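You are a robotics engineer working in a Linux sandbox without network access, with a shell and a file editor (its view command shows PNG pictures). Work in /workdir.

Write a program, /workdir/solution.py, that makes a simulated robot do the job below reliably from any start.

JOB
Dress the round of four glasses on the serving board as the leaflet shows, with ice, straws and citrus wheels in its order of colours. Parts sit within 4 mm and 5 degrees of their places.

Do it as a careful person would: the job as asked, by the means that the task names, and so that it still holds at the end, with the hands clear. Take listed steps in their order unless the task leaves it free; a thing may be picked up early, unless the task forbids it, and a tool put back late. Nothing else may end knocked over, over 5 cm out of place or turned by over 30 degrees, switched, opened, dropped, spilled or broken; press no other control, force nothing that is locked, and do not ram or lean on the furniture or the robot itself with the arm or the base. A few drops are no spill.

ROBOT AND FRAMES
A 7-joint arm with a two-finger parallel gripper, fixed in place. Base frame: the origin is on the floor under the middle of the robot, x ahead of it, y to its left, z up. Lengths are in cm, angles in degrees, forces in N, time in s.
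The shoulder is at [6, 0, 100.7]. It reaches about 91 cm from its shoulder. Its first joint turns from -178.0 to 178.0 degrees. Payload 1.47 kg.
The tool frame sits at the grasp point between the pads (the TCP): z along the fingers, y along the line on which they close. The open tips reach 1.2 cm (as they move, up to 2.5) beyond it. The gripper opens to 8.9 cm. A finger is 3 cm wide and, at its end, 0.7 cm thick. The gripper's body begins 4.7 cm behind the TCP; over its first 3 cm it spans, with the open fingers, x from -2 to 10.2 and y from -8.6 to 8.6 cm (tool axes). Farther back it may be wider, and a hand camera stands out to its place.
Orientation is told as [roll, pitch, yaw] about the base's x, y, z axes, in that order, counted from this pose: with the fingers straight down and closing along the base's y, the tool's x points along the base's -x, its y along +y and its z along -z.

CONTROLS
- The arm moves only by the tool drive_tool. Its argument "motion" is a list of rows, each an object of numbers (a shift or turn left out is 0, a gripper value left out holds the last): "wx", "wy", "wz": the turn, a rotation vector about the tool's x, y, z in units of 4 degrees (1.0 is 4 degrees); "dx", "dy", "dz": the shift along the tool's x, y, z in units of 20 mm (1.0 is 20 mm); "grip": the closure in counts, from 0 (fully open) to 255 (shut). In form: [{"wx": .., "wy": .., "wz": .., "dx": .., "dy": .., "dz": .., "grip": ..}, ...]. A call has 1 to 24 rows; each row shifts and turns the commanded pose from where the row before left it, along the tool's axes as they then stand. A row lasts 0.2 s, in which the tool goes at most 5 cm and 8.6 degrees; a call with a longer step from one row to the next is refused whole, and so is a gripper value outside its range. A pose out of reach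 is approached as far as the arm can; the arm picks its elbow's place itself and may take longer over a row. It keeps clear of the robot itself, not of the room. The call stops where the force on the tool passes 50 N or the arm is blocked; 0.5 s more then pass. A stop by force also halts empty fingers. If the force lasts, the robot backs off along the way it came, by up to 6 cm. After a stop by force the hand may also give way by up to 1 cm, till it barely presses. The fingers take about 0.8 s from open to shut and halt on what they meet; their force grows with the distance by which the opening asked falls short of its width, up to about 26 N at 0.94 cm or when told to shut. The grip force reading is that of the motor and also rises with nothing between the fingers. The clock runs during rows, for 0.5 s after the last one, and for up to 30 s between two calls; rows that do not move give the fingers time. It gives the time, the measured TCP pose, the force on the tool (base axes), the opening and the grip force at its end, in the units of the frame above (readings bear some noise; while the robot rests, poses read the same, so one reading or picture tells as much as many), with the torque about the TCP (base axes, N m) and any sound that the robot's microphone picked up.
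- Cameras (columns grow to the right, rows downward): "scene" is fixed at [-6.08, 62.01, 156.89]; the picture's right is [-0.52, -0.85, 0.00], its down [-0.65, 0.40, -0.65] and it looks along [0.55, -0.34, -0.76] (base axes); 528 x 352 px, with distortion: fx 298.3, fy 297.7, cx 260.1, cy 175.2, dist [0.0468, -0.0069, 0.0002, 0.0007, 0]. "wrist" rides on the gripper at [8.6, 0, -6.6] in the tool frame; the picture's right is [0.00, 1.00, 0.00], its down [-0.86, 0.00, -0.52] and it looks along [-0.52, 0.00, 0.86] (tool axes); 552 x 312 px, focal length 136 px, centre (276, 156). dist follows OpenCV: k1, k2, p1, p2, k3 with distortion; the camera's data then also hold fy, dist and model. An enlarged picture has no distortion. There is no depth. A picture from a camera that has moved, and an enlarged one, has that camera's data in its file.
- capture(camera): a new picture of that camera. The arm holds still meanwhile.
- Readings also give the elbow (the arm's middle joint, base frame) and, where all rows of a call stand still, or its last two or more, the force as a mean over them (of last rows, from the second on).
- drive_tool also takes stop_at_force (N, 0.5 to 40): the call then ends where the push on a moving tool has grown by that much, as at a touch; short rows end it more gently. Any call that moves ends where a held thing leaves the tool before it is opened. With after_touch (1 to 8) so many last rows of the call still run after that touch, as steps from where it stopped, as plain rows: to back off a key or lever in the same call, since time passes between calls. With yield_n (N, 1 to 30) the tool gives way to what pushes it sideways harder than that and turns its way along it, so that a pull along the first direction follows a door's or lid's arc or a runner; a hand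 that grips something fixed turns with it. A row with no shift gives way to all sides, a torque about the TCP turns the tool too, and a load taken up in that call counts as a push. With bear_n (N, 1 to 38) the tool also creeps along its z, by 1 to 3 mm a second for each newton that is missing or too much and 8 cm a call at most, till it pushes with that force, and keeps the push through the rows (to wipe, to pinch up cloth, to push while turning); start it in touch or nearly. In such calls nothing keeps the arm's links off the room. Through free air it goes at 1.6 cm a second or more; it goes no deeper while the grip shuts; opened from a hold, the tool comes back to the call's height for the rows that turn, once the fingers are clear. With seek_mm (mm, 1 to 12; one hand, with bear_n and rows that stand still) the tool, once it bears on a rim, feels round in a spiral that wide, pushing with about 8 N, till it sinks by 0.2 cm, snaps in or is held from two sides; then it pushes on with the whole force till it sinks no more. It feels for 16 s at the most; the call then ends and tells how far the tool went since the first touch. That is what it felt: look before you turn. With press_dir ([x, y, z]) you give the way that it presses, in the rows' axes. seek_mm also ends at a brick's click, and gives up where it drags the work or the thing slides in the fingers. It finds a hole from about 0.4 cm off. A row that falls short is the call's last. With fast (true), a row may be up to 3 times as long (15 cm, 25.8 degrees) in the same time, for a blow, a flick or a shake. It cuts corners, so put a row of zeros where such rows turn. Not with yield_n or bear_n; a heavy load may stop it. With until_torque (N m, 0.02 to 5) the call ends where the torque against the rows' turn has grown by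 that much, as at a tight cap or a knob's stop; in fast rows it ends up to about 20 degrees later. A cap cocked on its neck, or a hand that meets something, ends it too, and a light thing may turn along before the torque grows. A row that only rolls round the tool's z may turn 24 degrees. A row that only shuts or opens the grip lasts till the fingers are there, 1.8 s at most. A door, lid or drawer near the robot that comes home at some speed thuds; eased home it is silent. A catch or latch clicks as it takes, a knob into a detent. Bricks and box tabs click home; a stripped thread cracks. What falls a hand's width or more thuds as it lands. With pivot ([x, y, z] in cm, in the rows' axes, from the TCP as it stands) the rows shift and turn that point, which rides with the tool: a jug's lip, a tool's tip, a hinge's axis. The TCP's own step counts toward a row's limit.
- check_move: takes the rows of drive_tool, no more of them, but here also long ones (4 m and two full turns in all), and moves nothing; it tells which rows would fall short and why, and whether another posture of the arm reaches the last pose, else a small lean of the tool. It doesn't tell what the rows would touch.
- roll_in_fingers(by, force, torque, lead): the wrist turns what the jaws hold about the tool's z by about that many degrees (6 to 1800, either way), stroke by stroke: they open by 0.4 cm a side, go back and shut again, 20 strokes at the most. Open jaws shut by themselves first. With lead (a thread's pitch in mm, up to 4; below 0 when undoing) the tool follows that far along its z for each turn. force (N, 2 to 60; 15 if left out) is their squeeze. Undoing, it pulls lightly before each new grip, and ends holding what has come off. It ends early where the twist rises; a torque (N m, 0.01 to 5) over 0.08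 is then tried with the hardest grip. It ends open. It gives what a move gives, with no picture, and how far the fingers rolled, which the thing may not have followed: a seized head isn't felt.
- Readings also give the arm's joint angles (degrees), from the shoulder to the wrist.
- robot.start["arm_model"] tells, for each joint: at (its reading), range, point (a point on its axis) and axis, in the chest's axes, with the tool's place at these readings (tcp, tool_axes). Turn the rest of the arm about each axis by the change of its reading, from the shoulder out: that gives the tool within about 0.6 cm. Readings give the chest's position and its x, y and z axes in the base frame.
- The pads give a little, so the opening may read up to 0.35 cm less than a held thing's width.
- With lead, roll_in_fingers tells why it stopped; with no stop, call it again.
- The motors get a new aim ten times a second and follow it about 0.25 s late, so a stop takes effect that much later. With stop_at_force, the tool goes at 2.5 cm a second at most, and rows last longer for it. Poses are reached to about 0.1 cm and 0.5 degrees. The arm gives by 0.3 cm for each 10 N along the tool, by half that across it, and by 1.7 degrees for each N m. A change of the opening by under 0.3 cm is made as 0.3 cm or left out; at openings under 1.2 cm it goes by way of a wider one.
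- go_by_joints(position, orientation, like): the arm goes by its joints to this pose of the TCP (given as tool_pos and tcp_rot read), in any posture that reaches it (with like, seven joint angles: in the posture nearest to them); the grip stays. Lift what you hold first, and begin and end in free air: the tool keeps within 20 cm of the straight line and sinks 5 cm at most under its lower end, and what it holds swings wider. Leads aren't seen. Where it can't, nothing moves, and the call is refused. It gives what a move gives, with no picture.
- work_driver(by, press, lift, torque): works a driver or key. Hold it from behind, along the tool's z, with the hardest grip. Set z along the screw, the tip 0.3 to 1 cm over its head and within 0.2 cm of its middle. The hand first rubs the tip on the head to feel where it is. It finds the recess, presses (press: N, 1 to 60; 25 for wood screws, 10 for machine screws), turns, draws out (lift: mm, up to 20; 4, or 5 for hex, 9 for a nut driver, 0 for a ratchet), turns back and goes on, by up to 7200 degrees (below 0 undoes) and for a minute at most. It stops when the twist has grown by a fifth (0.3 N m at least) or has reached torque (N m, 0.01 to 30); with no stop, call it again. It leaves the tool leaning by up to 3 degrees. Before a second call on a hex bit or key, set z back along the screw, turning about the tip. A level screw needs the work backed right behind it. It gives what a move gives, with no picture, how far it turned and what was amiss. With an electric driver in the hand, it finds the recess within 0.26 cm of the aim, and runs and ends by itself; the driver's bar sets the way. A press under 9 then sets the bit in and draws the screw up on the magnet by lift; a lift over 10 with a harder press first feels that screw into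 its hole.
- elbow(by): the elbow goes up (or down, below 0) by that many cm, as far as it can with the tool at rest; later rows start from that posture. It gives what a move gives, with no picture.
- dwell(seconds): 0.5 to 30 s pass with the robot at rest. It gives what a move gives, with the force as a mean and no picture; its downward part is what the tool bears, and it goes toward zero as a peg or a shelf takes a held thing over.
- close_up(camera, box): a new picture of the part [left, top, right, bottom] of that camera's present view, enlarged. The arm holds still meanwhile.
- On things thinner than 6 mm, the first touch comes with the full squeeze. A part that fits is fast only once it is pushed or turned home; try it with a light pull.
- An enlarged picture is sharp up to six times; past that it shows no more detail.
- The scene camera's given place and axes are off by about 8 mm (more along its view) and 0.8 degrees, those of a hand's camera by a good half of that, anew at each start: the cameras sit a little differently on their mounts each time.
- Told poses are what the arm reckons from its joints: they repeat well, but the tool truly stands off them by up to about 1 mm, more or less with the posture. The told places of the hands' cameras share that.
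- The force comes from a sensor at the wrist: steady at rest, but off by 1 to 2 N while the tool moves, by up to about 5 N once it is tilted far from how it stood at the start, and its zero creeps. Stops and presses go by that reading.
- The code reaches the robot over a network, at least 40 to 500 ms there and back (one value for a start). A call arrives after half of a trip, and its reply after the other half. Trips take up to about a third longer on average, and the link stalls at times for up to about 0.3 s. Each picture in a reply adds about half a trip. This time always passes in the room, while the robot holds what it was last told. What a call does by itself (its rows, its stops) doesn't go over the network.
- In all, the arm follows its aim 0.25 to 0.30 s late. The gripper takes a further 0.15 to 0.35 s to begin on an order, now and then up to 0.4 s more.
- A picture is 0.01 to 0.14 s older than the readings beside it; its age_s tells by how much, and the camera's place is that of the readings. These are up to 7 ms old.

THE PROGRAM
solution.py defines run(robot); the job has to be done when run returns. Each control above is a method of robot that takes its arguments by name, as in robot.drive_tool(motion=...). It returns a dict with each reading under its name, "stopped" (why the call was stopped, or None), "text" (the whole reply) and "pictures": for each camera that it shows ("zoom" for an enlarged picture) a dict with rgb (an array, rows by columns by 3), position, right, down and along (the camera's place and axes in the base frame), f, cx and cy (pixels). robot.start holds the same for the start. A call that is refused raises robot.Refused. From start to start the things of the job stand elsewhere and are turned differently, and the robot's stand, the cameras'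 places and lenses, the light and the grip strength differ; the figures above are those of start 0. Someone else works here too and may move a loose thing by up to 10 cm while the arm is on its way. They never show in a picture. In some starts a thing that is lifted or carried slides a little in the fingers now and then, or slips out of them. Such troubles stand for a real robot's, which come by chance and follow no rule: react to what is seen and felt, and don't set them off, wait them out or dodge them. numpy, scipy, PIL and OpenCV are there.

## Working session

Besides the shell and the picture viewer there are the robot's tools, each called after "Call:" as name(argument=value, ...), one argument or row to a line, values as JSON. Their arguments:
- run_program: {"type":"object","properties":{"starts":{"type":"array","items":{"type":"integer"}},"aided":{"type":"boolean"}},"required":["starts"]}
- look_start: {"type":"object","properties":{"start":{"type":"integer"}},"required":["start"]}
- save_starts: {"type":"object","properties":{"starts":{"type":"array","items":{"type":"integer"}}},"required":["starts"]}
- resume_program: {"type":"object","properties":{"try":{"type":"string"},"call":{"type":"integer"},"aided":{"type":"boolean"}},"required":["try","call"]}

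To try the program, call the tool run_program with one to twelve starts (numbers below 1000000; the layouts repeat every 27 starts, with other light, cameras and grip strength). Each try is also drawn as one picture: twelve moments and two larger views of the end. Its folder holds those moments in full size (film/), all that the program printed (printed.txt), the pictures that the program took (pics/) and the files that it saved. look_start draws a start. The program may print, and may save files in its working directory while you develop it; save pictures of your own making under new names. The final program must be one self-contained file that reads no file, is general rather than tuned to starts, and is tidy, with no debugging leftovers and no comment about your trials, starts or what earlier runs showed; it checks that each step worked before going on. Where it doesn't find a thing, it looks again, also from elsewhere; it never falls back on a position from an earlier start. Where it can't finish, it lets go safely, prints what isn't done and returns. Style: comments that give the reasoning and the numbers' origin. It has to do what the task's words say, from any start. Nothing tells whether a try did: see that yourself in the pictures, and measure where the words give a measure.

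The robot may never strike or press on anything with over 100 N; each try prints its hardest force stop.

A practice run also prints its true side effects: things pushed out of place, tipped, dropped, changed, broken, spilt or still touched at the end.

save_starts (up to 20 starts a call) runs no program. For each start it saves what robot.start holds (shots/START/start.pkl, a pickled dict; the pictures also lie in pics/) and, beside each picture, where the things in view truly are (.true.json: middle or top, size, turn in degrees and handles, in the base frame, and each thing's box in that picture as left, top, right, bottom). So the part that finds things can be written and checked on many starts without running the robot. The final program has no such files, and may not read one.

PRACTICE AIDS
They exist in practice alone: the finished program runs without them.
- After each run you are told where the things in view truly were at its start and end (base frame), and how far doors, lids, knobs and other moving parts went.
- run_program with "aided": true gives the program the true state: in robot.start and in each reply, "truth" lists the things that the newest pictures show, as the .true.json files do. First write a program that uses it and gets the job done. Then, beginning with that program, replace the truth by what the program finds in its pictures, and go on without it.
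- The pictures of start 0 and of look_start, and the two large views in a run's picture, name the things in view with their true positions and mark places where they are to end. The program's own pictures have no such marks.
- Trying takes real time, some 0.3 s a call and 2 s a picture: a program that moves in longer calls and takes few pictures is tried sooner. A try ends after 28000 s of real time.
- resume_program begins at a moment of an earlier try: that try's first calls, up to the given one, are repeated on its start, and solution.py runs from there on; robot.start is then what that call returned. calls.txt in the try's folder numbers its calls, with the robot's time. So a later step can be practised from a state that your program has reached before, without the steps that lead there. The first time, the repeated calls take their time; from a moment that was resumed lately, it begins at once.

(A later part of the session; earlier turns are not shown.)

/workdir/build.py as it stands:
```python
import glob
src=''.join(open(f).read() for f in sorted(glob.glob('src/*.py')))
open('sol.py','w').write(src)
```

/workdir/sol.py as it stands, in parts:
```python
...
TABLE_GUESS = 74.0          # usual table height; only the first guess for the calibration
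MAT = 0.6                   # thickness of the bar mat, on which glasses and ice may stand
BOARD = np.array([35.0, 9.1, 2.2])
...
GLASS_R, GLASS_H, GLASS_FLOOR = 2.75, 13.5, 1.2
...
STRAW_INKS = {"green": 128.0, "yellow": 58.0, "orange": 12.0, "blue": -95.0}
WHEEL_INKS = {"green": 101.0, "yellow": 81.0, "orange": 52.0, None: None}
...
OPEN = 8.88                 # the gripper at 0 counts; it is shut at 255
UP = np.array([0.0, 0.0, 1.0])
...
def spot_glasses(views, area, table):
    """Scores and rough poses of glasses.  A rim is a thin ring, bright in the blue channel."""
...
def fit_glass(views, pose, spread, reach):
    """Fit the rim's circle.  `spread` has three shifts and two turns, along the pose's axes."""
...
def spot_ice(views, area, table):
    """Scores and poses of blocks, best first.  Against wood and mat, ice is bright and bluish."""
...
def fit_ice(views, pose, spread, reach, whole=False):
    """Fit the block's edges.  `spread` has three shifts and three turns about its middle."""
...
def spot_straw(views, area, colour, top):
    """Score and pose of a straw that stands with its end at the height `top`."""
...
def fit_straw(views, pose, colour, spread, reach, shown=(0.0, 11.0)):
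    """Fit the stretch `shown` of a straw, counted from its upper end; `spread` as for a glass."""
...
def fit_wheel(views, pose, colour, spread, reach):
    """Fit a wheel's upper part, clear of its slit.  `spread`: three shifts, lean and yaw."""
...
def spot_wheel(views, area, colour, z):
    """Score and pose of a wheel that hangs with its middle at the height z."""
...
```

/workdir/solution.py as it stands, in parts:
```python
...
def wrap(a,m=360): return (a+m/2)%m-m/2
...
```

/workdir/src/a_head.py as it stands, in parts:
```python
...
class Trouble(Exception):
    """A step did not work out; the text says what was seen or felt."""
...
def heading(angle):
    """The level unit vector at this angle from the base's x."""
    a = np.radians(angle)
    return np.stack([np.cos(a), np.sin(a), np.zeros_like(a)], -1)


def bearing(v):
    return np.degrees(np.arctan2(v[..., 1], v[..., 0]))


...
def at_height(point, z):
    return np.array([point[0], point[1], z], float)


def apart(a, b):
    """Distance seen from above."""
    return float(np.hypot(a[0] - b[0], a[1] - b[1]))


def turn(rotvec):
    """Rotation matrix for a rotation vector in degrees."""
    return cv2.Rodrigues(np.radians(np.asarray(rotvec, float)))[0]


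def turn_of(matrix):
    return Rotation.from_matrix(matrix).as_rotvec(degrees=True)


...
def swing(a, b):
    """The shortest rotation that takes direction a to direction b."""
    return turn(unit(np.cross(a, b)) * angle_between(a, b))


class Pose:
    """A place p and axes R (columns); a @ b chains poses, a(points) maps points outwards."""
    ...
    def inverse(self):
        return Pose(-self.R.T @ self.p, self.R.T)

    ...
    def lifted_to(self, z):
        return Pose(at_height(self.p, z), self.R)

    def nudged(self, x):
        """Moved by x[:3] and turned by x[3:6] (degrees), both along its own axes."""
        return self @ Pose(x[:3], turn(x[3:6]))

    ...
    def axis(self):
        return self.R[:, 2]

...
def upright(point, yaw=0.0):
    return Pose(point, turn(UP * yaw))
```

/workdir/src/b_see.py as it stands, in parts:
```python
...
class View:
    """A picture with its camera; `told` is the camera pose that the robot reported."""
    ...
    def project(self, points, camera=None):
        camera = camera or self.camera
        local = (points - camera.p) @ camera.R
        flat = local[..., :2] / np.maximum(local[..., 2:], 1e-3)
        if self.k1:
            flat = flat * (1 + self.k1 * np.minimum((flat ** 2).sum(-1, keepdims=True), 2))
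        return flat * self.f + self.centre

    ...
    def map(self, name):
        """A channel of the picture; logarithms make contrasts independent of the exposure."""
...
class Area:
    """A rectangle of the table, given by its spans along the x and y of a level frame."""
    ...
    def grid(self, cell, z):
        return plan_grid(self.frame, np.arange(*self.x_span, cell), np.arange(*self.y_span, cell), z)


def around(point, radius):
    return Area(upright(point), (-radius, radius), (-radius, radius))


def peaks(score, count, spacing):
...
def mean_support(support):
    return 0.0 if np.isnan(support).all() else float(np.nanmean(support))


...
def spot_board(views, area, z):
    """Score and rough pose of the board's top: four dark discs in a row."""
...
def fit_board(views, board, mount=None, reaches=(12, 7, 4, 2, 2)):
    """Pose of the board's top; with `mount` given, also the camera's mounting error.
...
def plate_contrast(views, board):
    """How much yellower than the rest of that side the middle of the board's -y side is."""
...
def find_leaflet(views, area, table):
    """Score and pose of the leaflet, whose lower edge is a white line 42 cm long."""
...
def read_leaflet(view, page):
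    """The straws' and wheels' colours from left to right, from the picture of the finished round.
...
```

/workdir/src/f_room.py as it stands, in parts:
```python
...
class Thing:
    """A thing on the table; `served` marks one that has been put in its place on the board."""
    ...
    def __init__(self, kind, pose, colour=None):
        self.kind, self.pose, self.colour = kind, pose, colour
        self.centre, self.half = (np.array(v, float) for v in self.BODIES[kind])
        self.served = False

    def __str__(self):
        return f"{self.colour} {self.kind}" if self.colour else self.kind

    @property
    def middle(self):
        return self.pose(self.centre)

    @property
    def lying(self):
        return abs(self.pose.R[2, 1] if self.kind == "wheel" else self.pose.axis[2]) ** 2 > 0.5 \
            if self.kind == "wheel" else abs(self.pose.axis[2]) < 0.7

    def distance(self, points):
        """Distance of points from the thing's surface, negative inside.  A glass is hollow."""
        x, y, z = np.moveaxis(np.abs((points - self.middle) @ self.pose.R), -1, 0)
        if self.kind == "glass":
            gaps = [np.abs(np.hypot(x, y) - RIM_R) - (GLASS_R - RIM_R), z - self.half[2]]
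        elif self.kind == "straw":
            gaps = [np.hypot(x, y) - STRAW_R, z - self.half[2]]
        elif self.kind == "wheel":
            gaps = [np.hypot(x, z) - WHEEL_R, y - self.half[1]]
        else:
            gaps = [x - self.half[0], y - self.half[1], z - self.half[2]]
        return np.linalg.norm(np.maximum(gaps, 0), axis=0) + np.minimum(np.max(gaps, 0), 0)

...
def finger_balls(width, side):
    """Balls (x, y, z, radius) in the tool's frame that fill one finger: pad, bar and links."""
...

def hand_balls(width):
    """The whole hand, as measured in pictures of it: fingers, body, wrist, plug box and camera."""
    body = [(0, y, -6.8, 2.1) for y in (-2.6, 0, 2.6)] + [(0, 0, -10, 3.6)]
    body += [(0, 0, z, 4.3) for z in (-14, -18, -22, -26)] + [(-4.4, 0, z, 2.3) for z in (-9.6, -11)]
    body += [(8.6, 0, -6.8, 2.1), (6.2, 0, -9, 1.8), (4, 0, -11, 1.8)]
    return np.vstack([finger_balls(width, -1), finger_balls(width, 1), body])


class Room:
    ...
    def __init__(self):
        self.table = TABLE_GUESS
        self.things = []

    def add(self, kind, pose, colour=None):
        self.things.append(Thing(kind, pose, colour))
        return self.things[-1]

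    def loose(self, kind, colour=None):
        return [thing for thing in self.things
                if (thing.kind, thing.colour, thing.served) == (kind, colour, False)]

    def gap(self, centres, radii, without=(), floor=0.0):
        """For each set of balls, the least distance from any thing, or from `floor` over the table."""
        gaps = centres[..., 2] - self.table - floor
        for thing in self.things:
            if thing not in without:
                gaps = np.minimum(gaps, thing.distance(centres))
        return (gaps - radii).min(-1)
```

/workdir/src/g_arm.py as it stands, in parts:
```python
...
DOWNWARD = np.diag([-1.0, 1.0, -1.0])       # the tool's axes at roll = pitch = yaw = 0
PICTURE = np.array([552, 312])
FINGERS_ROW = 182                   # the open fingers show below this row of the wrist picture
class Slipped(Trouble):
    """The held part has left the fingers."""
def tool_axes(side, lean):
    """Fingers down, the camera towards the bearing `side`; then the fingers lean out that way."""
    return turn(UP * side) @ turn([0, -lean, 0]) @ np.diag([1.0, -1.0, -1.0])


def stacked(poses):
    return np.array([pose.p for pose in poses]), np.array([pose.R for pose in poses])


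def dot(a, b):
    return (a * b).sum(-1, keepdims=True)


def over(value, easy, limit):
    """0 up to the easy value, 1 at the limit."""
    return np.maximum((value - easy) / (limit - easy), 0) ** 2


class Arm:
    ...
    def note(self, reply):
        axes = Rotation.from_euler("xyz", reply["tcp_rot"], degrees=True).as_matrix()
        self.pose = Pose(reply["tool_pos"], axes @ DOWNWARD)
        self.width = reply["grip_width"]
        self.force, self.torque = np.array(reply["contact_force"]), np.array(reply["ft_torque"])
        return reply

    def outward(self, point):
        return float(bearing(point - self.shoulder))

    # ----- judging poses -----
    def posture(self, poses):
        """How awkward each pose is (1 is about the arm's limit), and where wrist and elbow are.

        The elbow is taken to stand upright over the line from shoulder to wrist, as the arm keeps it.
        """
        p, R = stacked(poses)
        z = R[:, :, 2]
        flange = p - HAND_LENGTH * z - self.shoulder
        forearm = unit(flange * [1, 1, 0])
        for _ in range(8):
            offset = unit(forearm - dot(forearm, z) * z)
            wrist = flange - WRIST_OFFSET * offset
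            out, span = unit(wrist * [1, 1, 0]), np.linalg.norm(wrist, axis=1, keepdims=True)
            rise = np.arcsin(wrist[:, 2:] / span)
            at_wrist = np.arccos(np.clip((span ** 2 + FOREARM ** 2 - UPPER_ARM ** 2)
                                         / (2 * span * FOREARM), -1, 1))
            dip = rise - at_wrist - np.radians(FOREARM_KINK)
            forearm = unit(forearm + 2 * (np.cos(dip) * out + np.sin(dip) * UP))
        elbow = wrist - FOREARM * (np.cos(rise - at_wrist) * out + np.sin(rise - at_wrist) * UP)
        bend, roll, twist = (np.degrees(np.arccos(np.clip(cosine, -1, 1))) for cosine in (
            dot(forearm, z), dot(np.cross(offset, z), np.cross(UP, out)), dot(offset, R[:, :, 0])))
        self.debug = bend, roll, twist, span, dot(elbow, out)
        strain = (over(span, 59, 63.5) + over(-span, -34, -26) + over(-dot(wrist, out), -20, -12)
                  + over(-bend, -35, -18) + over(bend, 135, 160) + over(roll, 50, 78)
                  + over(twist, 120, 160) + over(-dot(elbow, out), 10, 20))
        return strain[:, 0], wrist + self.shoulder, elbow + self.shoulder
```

View /workdir/v/a.png

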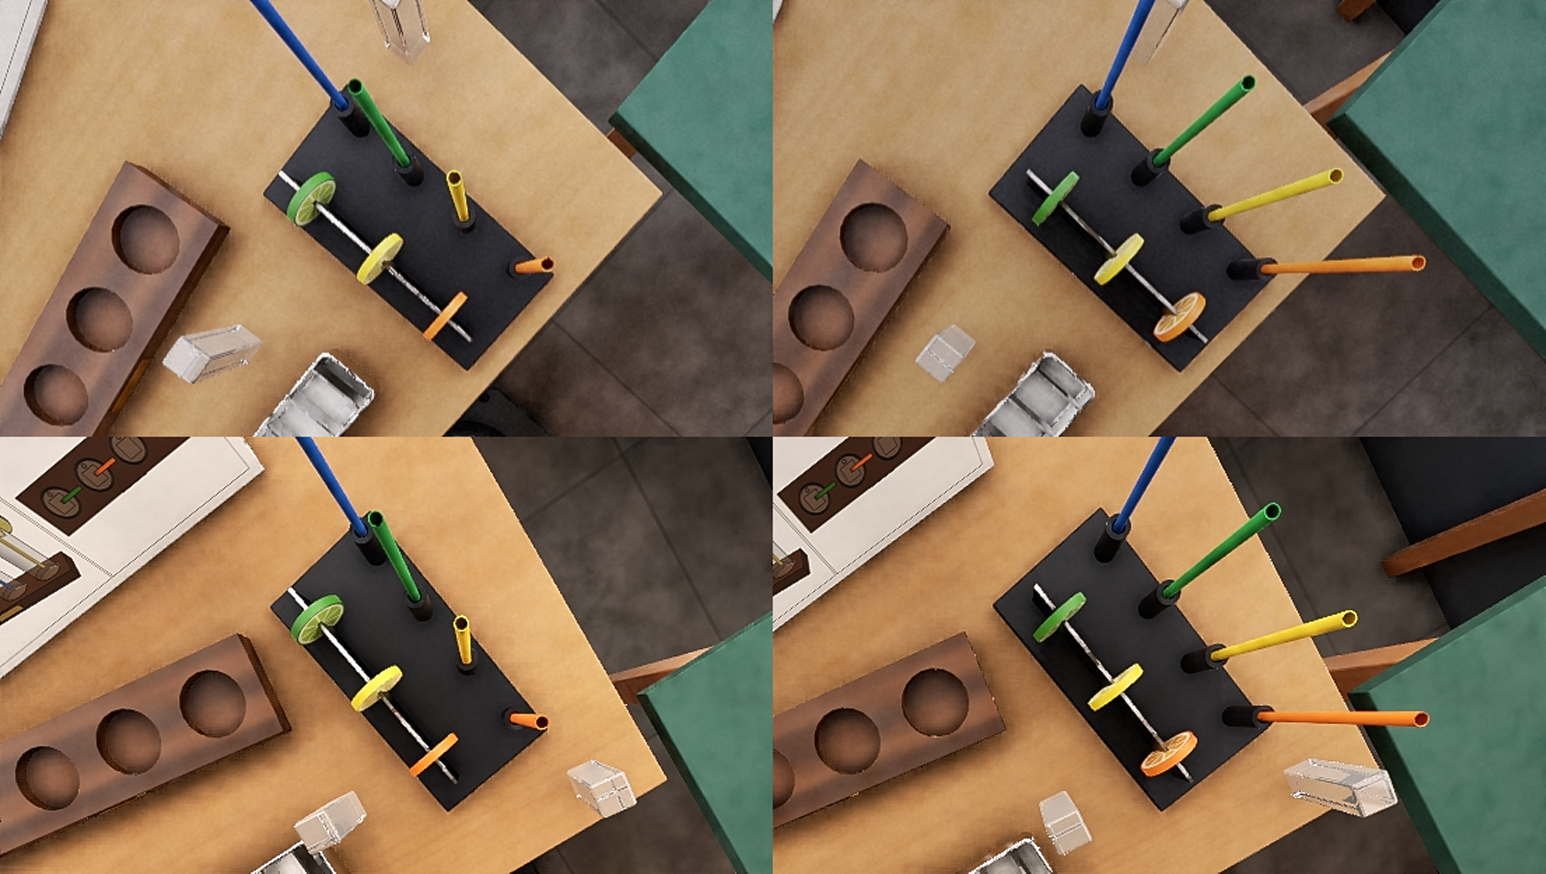

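```bash
cd /workdir
python - <<'E'
s=open('src/f_room.py').read()
a=s.index("    @property\n    def lying"); b=s.index("    def distance")
s=s[:a]+'''    @property
    def lying(self):
        return abs(self.pose.axis[2]) < 0.7

'''+s[b:]
a=s.index("    def gap(")
s=s[:a]+'''    def gap(self, centres, radii, without=()):
        """For each set of balls, its least distance from any thing."""
        gaps = np.full(centres.shape[:-1], 99.0)
        for thing in self.things:
            if thing not in without:
                gaps = np.minimum(gaps, thing.distance(centres))
        return (gaps - radii).min(-1)
'''
s=s.replace('''        self.things = []

''','''        self.things = []
        # The hand travels over anything that it may not know of: the leaflet, until that is found.
        self.headroom = 28.0

''')
s=s.replace('''def hand_balls(width):
    """The whole hand, as measured in pictures of it: fingers, body, wrist, plug box and camera."""
    body = [(0, y, -6.8, 2.1) for y in (-2.6, 0, 2.6)] + [(0, 0, -10, 3.6)]
    body += [(0, 0, z, 4.3) for z in (-14, -18, -22, -26)] + [(-4.4, 0, z, 2.3) for z in (-9.6, -11)]
    body += [(8.6, 0, -6.8, 2.1), (6.2, 0, -9, 1.8), (4, 0, -11, 1.8)]
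    return np.vstack([finger_balls(width, -1), finger_balls(width, 1), body])
''','''# The rest of the hand, as measured in pictures of it: body, wrist, plug box, camera and bracket.
BODY_BALLS = np.array([(0, y, -6.8, 2.1) for y in (-2.6, 0, 2.6)] + [(0, 0, -10, 3.6)]
                      + [(0, 0, z, 4.3) for z in (-14, -18, -22, -26)]
                      + [(-4.4, 0, z, 2.3) for z in (-9.6, -11)]
                      + [(8.6, 0, -6.8, 2.1), (6.2, 0, -9, 1.8), (4, 0, -11, 1.8)])
''')
open('src/f_room.py','w').write(s)

s=open('src/g_arm.py').read()
s=s.replace("        self.debug = bend, roll, twist, span, dot(elbow, out)\n","")
s=s.replace('''        self.force, self.torque = np.array(reply["contact_force"]), np.array(reply["ft_torque"])
        return reply
''','''        self.force, self.torque = np.array(reply["contact_force"]), np.array(reply["ft_torque"])
        self.elbow = np.array(reply["elbow"])

    def call(self, control, **arguments):
        """Use one of the robot's controls, and keep up with its readings."""
        try:
            reply = getattr(self.robot, control)(**arguments)
        except self.robot.Refused as refusal:
            raise Trouble(f"{control} was refused: {refusal}") from None
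        if "tool_pos" in reply:
            self.note(reply)
        if self.held and "left the tool" in (reply["stopped"] or ""):
            raise Slipped(f"the {self.held} slipped out of the fingers")
        return reply
''')
s+='''
    def judge(self, poses, width, without=(), margin=1.5, headroom=None, laden=False):
        """A cost for each pose, from posture and nearness to things; up to about 1 it will do."""
        strain, wrist, elbow = self.posture(poses)
        balls = [BODY_BALLS, finger_balls(width, -1), finger_balls(width, 1)]
        if laden and self.held:
            part = self.held.balls()
            balls.append(np.c_[self.grasp(part[:, :3]), part[:, 3]])
        balls = np.vstack(balls)
        p, R = stacked(poses)
        forearm = wrist[:, None] + np.linspace(0, 0.6, 4)[:, None] * (elbow - wrist)[:, None]
        centres = np.hstack([forearm, p[:, None] + balls[:, :3] @ R.transpose(0, 2, 1)])
        radii = np.r_[[6.0] * 4, balls[:, 3]]
        heights = centres[..., 2] - radii - self.room.table
        cost = strain + over(-self.room.gap(centres, radii, without), -margin, -0.2)
        # Low things (tray, tins, the garnish stand) aren't mapped, so only fingers come near the table.
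        cost += over(-heights[:, :4 + len(BODY_BALLS)].min(1), -6, -2.5)
        if headroom:
            cost += over(-heights.min(1), -headroom - 0.5, -headroom)
        return cost

    # ----- moving -----
    def rows(self, poses):
        """Rows that lead from the present pose through the given ones."""
        rows = []
        for here, there in zip([self.pose] + poses, poses):
            step = here.inverse() @ there
            values = np.r_[step.p / 2, turn_of(step.R) / 4]
            rows.append(dict(zip(("dx", "dy", "dz", "wx", "wy", "wz"), map(float, values))))
        return rows

    def drive(self, poses, touch=None):
        """Go through the poses.  With `touch` (N), stop at a touch, and tell whether there was one."""
        options = {"stop_at_force": touch} if touch else {}
        for first in range(0, len(poses), 24):
            stopped = self.call("drive_tool", motion=self.rows(poses[first:first + 24]), **options)["stopped"]
            if stopped and "as much as was asked" in stopped:
                return True
            if stopped:
                raise Trouble(f"the arm was stopped: {stopped}")
        return False

    def slide(self, goal, touch=None, step=3.0, turning=6.0):
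        """Go straight to the goal, in rows of `step` cm and `turning` degrees at the most."""
        way, twist = goal.p - self.pose.p, turn_of(self.pose.R.T @ goal.R)
        count = int(max(np.linalg.norm(way) / step, np.linalg.norm(twist) / turning)) + 1
        touched = self.drive([Pose(self.pose.p + t * way, self.pose.R @ turn(t * twist))
                              for t in np.arange(1, count + 1) / count], touch)
        if not touched and not self.is_at(goal):
            raise Trouble("the arm fell short of its goal")
        return touched

    def is_at(self, goal):
        return (np.linalg.norm(goal.p - self.pose.p) < 0.6
                and np.linalg.norm(turn_of(self.pose.R.T @ goal.R)) < 2.5)

    def polar(self, pose):
        """Bearing, radius and height of a pose; its twist against that bearing, and its lean."""
        level = swing(pose.axis, -UP) @ pose.R
        out = self.outward(pose.p)
        return np.array([out, apart(pose.p, self.shoulder), pose.p[2],
                         wrap(bearing(level[:, 0]) - out), *turn_of(level.T @ pose.R)[:2]])

    def from_polar(self, c):
        return Pose(at_height(self.shoulder + c[1] * heading(c[0]), c[2]),
                    tool_axes(c[0] + c[3], 0) @ turn([c[4], c[5], 0]))

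    def arc(self, a, b):
        """Poses from a to b, round the robot, so that the wrist never winds through its limit."""
        d = np.abs(b - a)
        length = np.linalg.norm([np.radians(d[0]) * max(a[1], b[1]), d[1], d[2]])
        count = int(max(length / 4, np.linalg.norm([b[0] + b[3] - a[0] - a[3], d[4], d[5]]) / 7)) + 1
        return [self.from_polar(a + (b - a) * t) for t in np.arange(1, count + 1) / count]

    def route(self, goal):
        """The best way up, across and down to the goal, as three lists of poses."""
        a, b = self.polar(self.pose), self.polar(goal)
        pulls = np.array([0, -3, 3, -6, 6, -10, 10, -15, -20])

        def corner(c, height):
            # High up, the arm doesn't reach as far; the corner is drawn in until it does.
            options = [np.r_[c[0], c[1] + pull, height, c[3:]] for pull in pulls]
            strain = self.posture([self.from_polar(option) for option in options])[0]
            return options[np.argmin(np.maximum(strain, 0.4) + 0.02 * np.abs(pulls))]

        width = max(self.width, 0.0)
        ends = self.judge([self.pose, goal], width, margin=2.5, laden=True).max()
        headroom = self.room.headroom if apart(self.pose.p, goal.p) > 5 else None
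        routes = []
        for rise in np.arange(0, 30, 2.0):
            height = max(a[2], b[2]) + rise
            stops = [a, corner(a, height), corner(b, height), b]
            legs = [self.arc(*pair) for pair in zip(stops, stops[1:])]
            worst = max(self.judge(leg, width, margin=2.5, headroom=room, laden=True).max()
                        for leg, room in zip(legs, (None, headroom, None)))
            routes.append((max(worst, ends, 0.3) + 0.01 * rise, legs))
            if worst <= max(ends, 0.3):
                break
        cost, legs = min(routes, key=lambda entry: entry[0])
        if cost > ends + 2:
            raise Trouble("there is no clear way for the hand")
        return legs

    def travel(self, goal):
        """Go to a pose in free air.  Each leg is a call of its own, so that no corner is cut."""
        self.raise_elbow()
        for leg in self.route(goal):
            if not self.is_at(leg[-1]) or len(leg) > 1:
                self.drive(leg)
            if not self.is_at(leg[-1]):
                self.unwind(leg[-1])
        if np.linalg.norm(goal.p - self.pose.p) > 0.2:
            self.slide(goal)

    def raise_elbow(self):
        """Rows let the elbow drift sideways, where the wrist would sooner meet its limits."""
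        upright_elbow = self.posture([self.pose])[2][0]
        if np.linalg.norm(self.elbow - upright_elbow) > 7:
            try:
                self.call("elbow", by=float(max(upright_elbow[2] - self.elbow[2], 1.0)))
            except Slipped:
                raise
            except Trouble:
                pass        # the elbow is only a precaution

    def unwind(self, goal):
        """Reach the goal in the plain posture, elbow up and wrist unwound, from any other.

        Going by the joints may sink 5 cm and stray by 20, so it is done high above everything.
        """
        def aloft(pose):
            c = self.polar(pose)
            hanging = self.held.half[2] * 2 if self.held else 0.0
            return self.from_polar(np.r_[c[0], np.clip(c[1], 36, 52), self.room.table + 38 + hanging / 2, c[3:]])

        self.drive(self.arc(self.polar(self.pose), self.polar(self.pose.lifted_to(aloft(self.pose).p[2]))))
        above = aloft(goal)
        out, _, _, twist = self.polar(above)[:4]
        angles = Rotation.from_matrix(above.R @ DOWNWARD).as_euler("xyz", degrees=True)
        self.call("go_by_joints", position=above.p.tolist(), orientation=angles.tolist(),
                  like=[out, 0, 0, 90, 0, 90, -twist])
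        for leg in self.route(goal):
            self.drive(leg)
        if not self.is_at(goal):
            raise Trouble("the arm can't reach its goal")

    def grip(self, width):
        counts = int(np.clip(round(255 * (1 - width / OPEN)), 0, 255))
        self.call("drive_tool", motion=[{"grip": counts}])

    # ----- looking -----
    def aim(self, tools, point, radius):
        """Where a ball shows in the whole wrist picture from these poses, and its radius in pixels."""
        p, R = stacked(tools)
        local = self.lens.inverse()(np.einsum("ni,nij->nj", point - p, R))
        depth = np.maximum(local[:, 2], 1.0)
        return local[:, :2] / depth[:, None] * self.focal + PICTURE / 2, radius * self.focal / depth

    def picture(self, point, radius):
        """An enlarged picture, from where the hand is, that shows the ball round the point."""
        (centre,), (size,) = self.aim([self.pose], point, radius)
        # The box keeps the picture's shape (23 by 13), and enlarges it six times at the most.
        box = np.array([23, 13]) * int(np.clip(np.ceil(size / 6.5), 4, 24))
        corner = np.clip(np.round(centre - box / 2), 0, PICTURE - box).astype(int)
        reply = self.call("close_up", camera="wrist", box=[int(v) for v in (*corner, *(corner + box))])
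        view = View(reply["pictures"]["zoom"], self.mount)
        view.fingers = np.zeros(view.rgb.shape[:2], np.float32)
        for side in -1, 1:
            balls = finger_balls(self.width, side)
            hull = balls[:, None, :3] + (balls[:, None, 3:] + 0.1) * np.vstack([np.eye(3), -np.eye(3)])
            pixels = view.project(self.pose(hull.reshape(-1, 3))).clip(-3000, 3000)
            cv2.fillConvexPoly(view.fingers, cv2.convexHull(np.int32(pixels)), 1.0)
        return view

    def look(self, point, radius, camera, facing=None):
        """Picture the ball round the point with the camera as near to that place as the arm allows."""
        out = self.outward(camera)
        facing = self.outward(point) if facing is None else facing
        axes = [(0.3 * (twist / 45) ** 2, tool_axes(facing + twist, lean))
                for twist in (0, -20, 20, -45, 45, -70, 70) for lean in range(-15, 70, 8)]
        places = [(abs(pull) / 12 + rise / 12, camera + pull * heading(out) + rise * UP)
                  for pull in (0, -3, -6, -10, -15, -20, -26, 4, 8, 13, 19) for rise in (0, 3, 7, 12)]
        costs, tools = zip(*[(a + b, Pose(place - R @ self.lens.p, R)) for a, R in axes for b, place in places])
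        pixel, size = self.aim(tools, point, radius)
        # The ball is to show near the picture's middle, above the fingers.
        cut = np.maximum(pixel[:, 1] + size - FINGERS_ROW, 0) + np.maximum(size - pixel[:, 1], 0)
        costs = (np.array(costs) + 2 * self.posture(tools)[0] + (cut / 15) ** 2
                 + (((pixel - [276, 130]) / [300, 150]) ** 2).sum(1))
        best = np.argsort(costs)[:300]
        judged = self.judge([tools[i] for i in best], self.width, margin=3.0, headroom=self.room.headroom)
        self.travel(tools[best[np.argmin(costs[best] + 2 * judged)]])
        return self.picture(point, radius)

    def look_twice(self, point, radius, height, spacing=7.0, facing=None):
        """Two pictures from left and right, which tell how far away a thing is."""
        out = self.outward(point) if facing is None else facing
        cameras = [at_height(point + side * spacing * heading(out + 90), height) for side in (-1, 1)]
        cameras.sort(key=lambda camera: apart(camera, self.pose.p))
        return [self.look(point, radius, camera, facing) for camera in cameras]
'''
open('src/g_arm.py','w').write(s)
E
cat > src/h_find.py <<'E'


# ---------------------------------------------------------------------------------------------
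# Finding the things
# ---------------------------------------------------------------------------------------------
# Scores above which a spotted part is surely one, and below which it surely is none.
SURE = {"glass": 0.21, "ice": 0.58, "straw": 0.5, "wheel": 0.45}
HOPELESS = {"glass": 0.1, "ice": 0.35, "straw": 0.3, "wheel": 0.25}
STAND_STRAW_TOP, STAND_WHEEL = 19.8, 4.4    # heights over the table in the garnish stand
PARTS = ([("glass", None), ("ice", None)] + [("straw", colour) for colour in STRAW_INKS]
         + [("wheel", colour) for colour in WHEEL_INKS if colour])


def refit(views, thing, spread, reach):
    """Fit a thing anew; `spread` has three shifts and three turns.  Returns pose and support."""
    if thing.kind == "glass":
        pose, support = fit_glass(views, thing.pose, spread[:5], reach)
    elif thing.kind == "ice":
        pose, support = fit_ice(views, thing.pose, spread, reach)
    elif thing.kind == "straw":
        pose, support = fit_straw(views, thing.pose, thing.colour, spread[:5], reach)
    else:
        pose, support = fit_wheel(views, thing.pose, thing.colour, [*spread[:4], spread[5]], reach)
    return pose, mean_support(support)


class Finder:
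    """Fills the room with the board, the leaflet and the loose parts, and measures them."""

    def __init__(self, arm):
        self.arm, self.room = arm, arm.room
        self.board = None
        self.leads = {}         # for each kind and colour: (score, pose) of what may be such a part
        self.sweeps = 0

    def sweep(self, middle, span=65):
        """Overlapping pictures of all that is in reach; each sweep looks from other places."""
        arm, table, views = self.arm, self.room.table, []
        shift = (0.0, 0.5, 0.25)[self.sweeps % 3]
        self.sweeps += 1
        for camera_r, point_r, step, way in (58, 70, 19, 1), (35, 38, 30, -1):
            for angle in np.arange(-span + shift * step, span + 1, step)[::way]:
                out = heading(middle + angle)
                views.append(arm.look(at_height(arm.shoulder + point_r * out, table + 8), 21,
                                      at_height(arm.shoulder + camera_r * out, table + 47)))
        return views

    def find_board(self):
        """Find the board, calibrate the camera on it, and see which side has the brass plate."""
        arm, top = self.arm, TABLE_GUESS + BOARD[2]
        everywhere = around(arm.shoulder, 85)
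        score, board = spot_board([View(arm.robot.start["pictures"]["scene"])], everywhere, top)
        # The arm starts with its camera turned inwards and its last joint near the limit.
        arm.unwind(arm.from_polar([arm.outward(board.p if score > 0.4 else arm.pose.p), 42, top + 34, 0, 0, 0]))
        if score <= 0.4:
            scene = View(arm.call("capture", camera="scene")["pictures"]["scene"])
            score, board = spot_board([scene], everywhere, top)
        if score <= 0.4:
            score, board = spot_board(self.sweep(0, 130), everywhere, top)
        if score <= 0.4:
            raise Trouble("the serving board was not found")
        if board.R[:, 1] @ (board.p - arm.shoulder) < 0:
            board = upright(board.p, board.yaw + 180)
        # Seen with the hand turned in different ways, the board tells the camera's error from its own.
        views = [arm.look(board.p, 15, board([x, y, 36]), board.yaw + 90 + twist)
                 for x, y, twist in ((-22, -6, -60), (-12, -2, -75), (0, -16, 0), (0, 0, 0), (0, 13, 0),
                                     (12, -2, 75), (22, -6, 60))]
        board, arm.mount, support = fit_board(views, board, arm.mount, (24, 14, 10, 7, 4, 2, 2))
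        if mean_support(support) < 0.4:
            raise Trouble("the serving board could not be measured")
        for view in views:
            view.camera = view.told.nudged(arm.mount)
        self.room.table = board.p[2] - BOARD[2]
        self.ahead = board      # the board's frame with y away from the robot
        sides = [board, upright(board.p, board.yaw + 180)]
        for attempt in range(3):
            contrasts = [plate_contrast(views, side) for side in sides]
            if max(contrasts) > max(0.05, 2 * min(contrasts)):
                break
            views = [arm.look(side([0, -BOARD[1] / 2, -1]), 7, side([6 * attempt - 6, -20, 36])) for side in sides]
        self.board = self.room.add("board", sides[int(np.argmax(contrasts))])

    def survey(self):
        """Look over the table for the first time: the leaflet, and all the parts."""
        table_top = Area(self.ahead, (-62, 55), (-42, 42))
        views, leaflet = [], None
        for _ in range(3):
            views += self.sweep(self.arm.outward(self.ahead.p) + 8)
            if leaflet is None:
                score, page = find_leaflet(views, Area(self.ahead, (-45, 45), (5, 50)), self.room.table)
                leaflet = self.room.add("leaflet", page) if score > 0.45 else None
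            self.take_stock(views, table_top, PARTS)
            if leaflet and all(sum(score > SURE[kind] for score, _ in self.leads[kind, colour])
                               >= (1 if colour else 4) for kind, colour in PARTS):
                break
        if leaflet is None:
            raise Trouble("the leaflet was not found")
        self.room.headroom = GLASS_H + MAT + 2
        return leaflet

    def read(self, leaflet):
        """The colours of straws and wheels, in the leaflet's order."""
        readings, panel = [], leaflet.pose([-2, 9, 0])
        for aside, up in (0, 22), (8, 26), (-8, 26):
            camera = panel + leaflet.pose.R[:, 0] * aside + 14 * leaflet.pose.axis * [1, 1, 0] + up * UP
            view = self.arm.look(panel, 6, camera)
            readings.append(read_leaflet(view, leaflet.pose))
            if readings[-1][0] < 35:
                break
        else:
            print("The leaflet's colours were hard to tell; going by the clearest picture.")
        return min(readings, key=lambda reading: reading[0])[1:]

    def take_stock(self, views, area, parts):
        """Spot these parts in the area, and put the likeliest into the room."""
        table = self.room.table
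        for kind, colour in parts:
            if kind == "glass":
                found = spot_glasses(views, area, table)
            elif kind == "ice":
                found = spot_ice(views, area, table)
            elif kind == "straw":
                found = [spot_straw(views, area, colour, table + STAND_STRAW_TOP)]
            else:
                found = [spot_wheel(views, area, colour, table + STAND_WHEEL)]
            elsewhere = [lead for lead in self.leads.get((kind, colour), []) if not area.holds(lead[1].p)]
            self.leads[kind, colour] = sorted(
                elsewhere + [lead for lead in found if lead[0] > HOPELESS[kind]], key=lambda lead: -lead[0])
            for thing in self.room.loose(kind, colour):
                if area.holds(thing.pose.p):
                    self.room.things.remove(thing)
            self.restock(kind, colour)

    def restock(self, kind, colour):
        """Take the best leads for true, until the room has as many such parts as there must be."""
        for _, pose in self.leads[kind, colour]:
            known = [thing for thing in self.room.things if (thing.kind, thing.colour) == (kind, colour)]
            new = Thing(kind, pose, colour)
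            # Nothing loose is on the board or inside the leaflet, and no two things share a place.
            if len(known) < (1 if colour else 4) and all(
                    thing.distance(new.middle) > 1 and apart(thing.middle, new.middle) > 2.5
                    for thing in self.room.things) and self.board.distance(
                        at_height(new.middle, self.room.table + 1)) > 0:
                self.room.things.append(new)

    def locate(self, kind, colour):
        """A loose part of this kind, freshly measured.  One that is gone is looked for round about."""
        arm, swept = self.arm, 0
        for _ in range(8):
            known = self.room.loose(kind, colour)
            if not known and swept == 2:
                break
            if not known:
                swept += 1
                self.take_stock(self.sweep(arm.outward(self.ahead.p) + 8), Area(self.ahead, (-62, 55), (-42, 42)),
                                [(kind, colour)])
                continue
            thing = min(known, key=lambda thing: (thing.lying, apart(thing.middle, arm.shoulder)))
            if self.measure(thing):
                return thing
            self.room.things.remove(thing)
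            self.search_round(thing)
        raise Trouble(f"no {Thing(kind, Pose(UP), colour)} was found")

    def search_round(self, thing):
        """Look for a part that isn't quite where it was; someone may have moved it by 10 cm."""
        views = self.arm.look_twice(thing.middle, 15, self.room.table + 42, 9)
        self.take_stock(views, around(thing.middle, 14), [(thing.kind, thing.colour)])

    def measure(self, thing):
        """Measure a loose part from close by.  Tells whether it is there."""
        arm, table = self.arm, self.room.table
        if thing.kind == "glass":
            views = arm.look_twice(thing.pose.p, 5.5, table + 33)
            pose, support = refit(views, thing, [3, 3, 1, 15, 15, 0], 24)
            # A glass stands upright, or leans by 7 degrees or more with its foot on the mat's edge.
            if pose.tilt < 4:
                pose = upright(pose.p)
        elif thing.kind == "ice":
            views = arm.look_twice(thing.middle if thing.lying else thing.pose.p, 6 if thing.lying else 4.5,
                                   table + 31)
            spread = [0.3, 1, 1, 15, 0.1, 0.1] if thing.lying else [1, 1, 0.3, 0.1, 0.1, 15]
            pose, support = refit(views, thing, spread, 12)
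        elif thing.kind == "straw":
            views = arm.look_twice(thing.pose([0, 0, -3]), 6, table + 39)
            pose, support = refit(views, thing, [1, 1, 0.5, 2, 2, 0], 14)
        else:
            views = arm.look_twice(thing.pose.p, 4.5, table + 30, 5)
            pose, support = refit(views, thing, [1, 1, 0.2, 1, 0, 15], 12)
        if support > 0.5:
            thing.pose = pose
        return support > 0.5
E
python - <<'E'
s=open('/workdir/src/b_see.py').read()
s=s.replace('''np.arange(*self.y_span, cell), z)

''','''np.arange(*self.y_span, cell), z)

    def holds(self, point):
        x, y, _ = self.frame.inverse()(point)
        return self.x_span[0] <= x <= self.x_span[1] and self.y_span[0] <= y <= self.y_span[1]

''')
open('/workdir/src/b_see.py','w').write(s)
E
```

```text
(no output)
```

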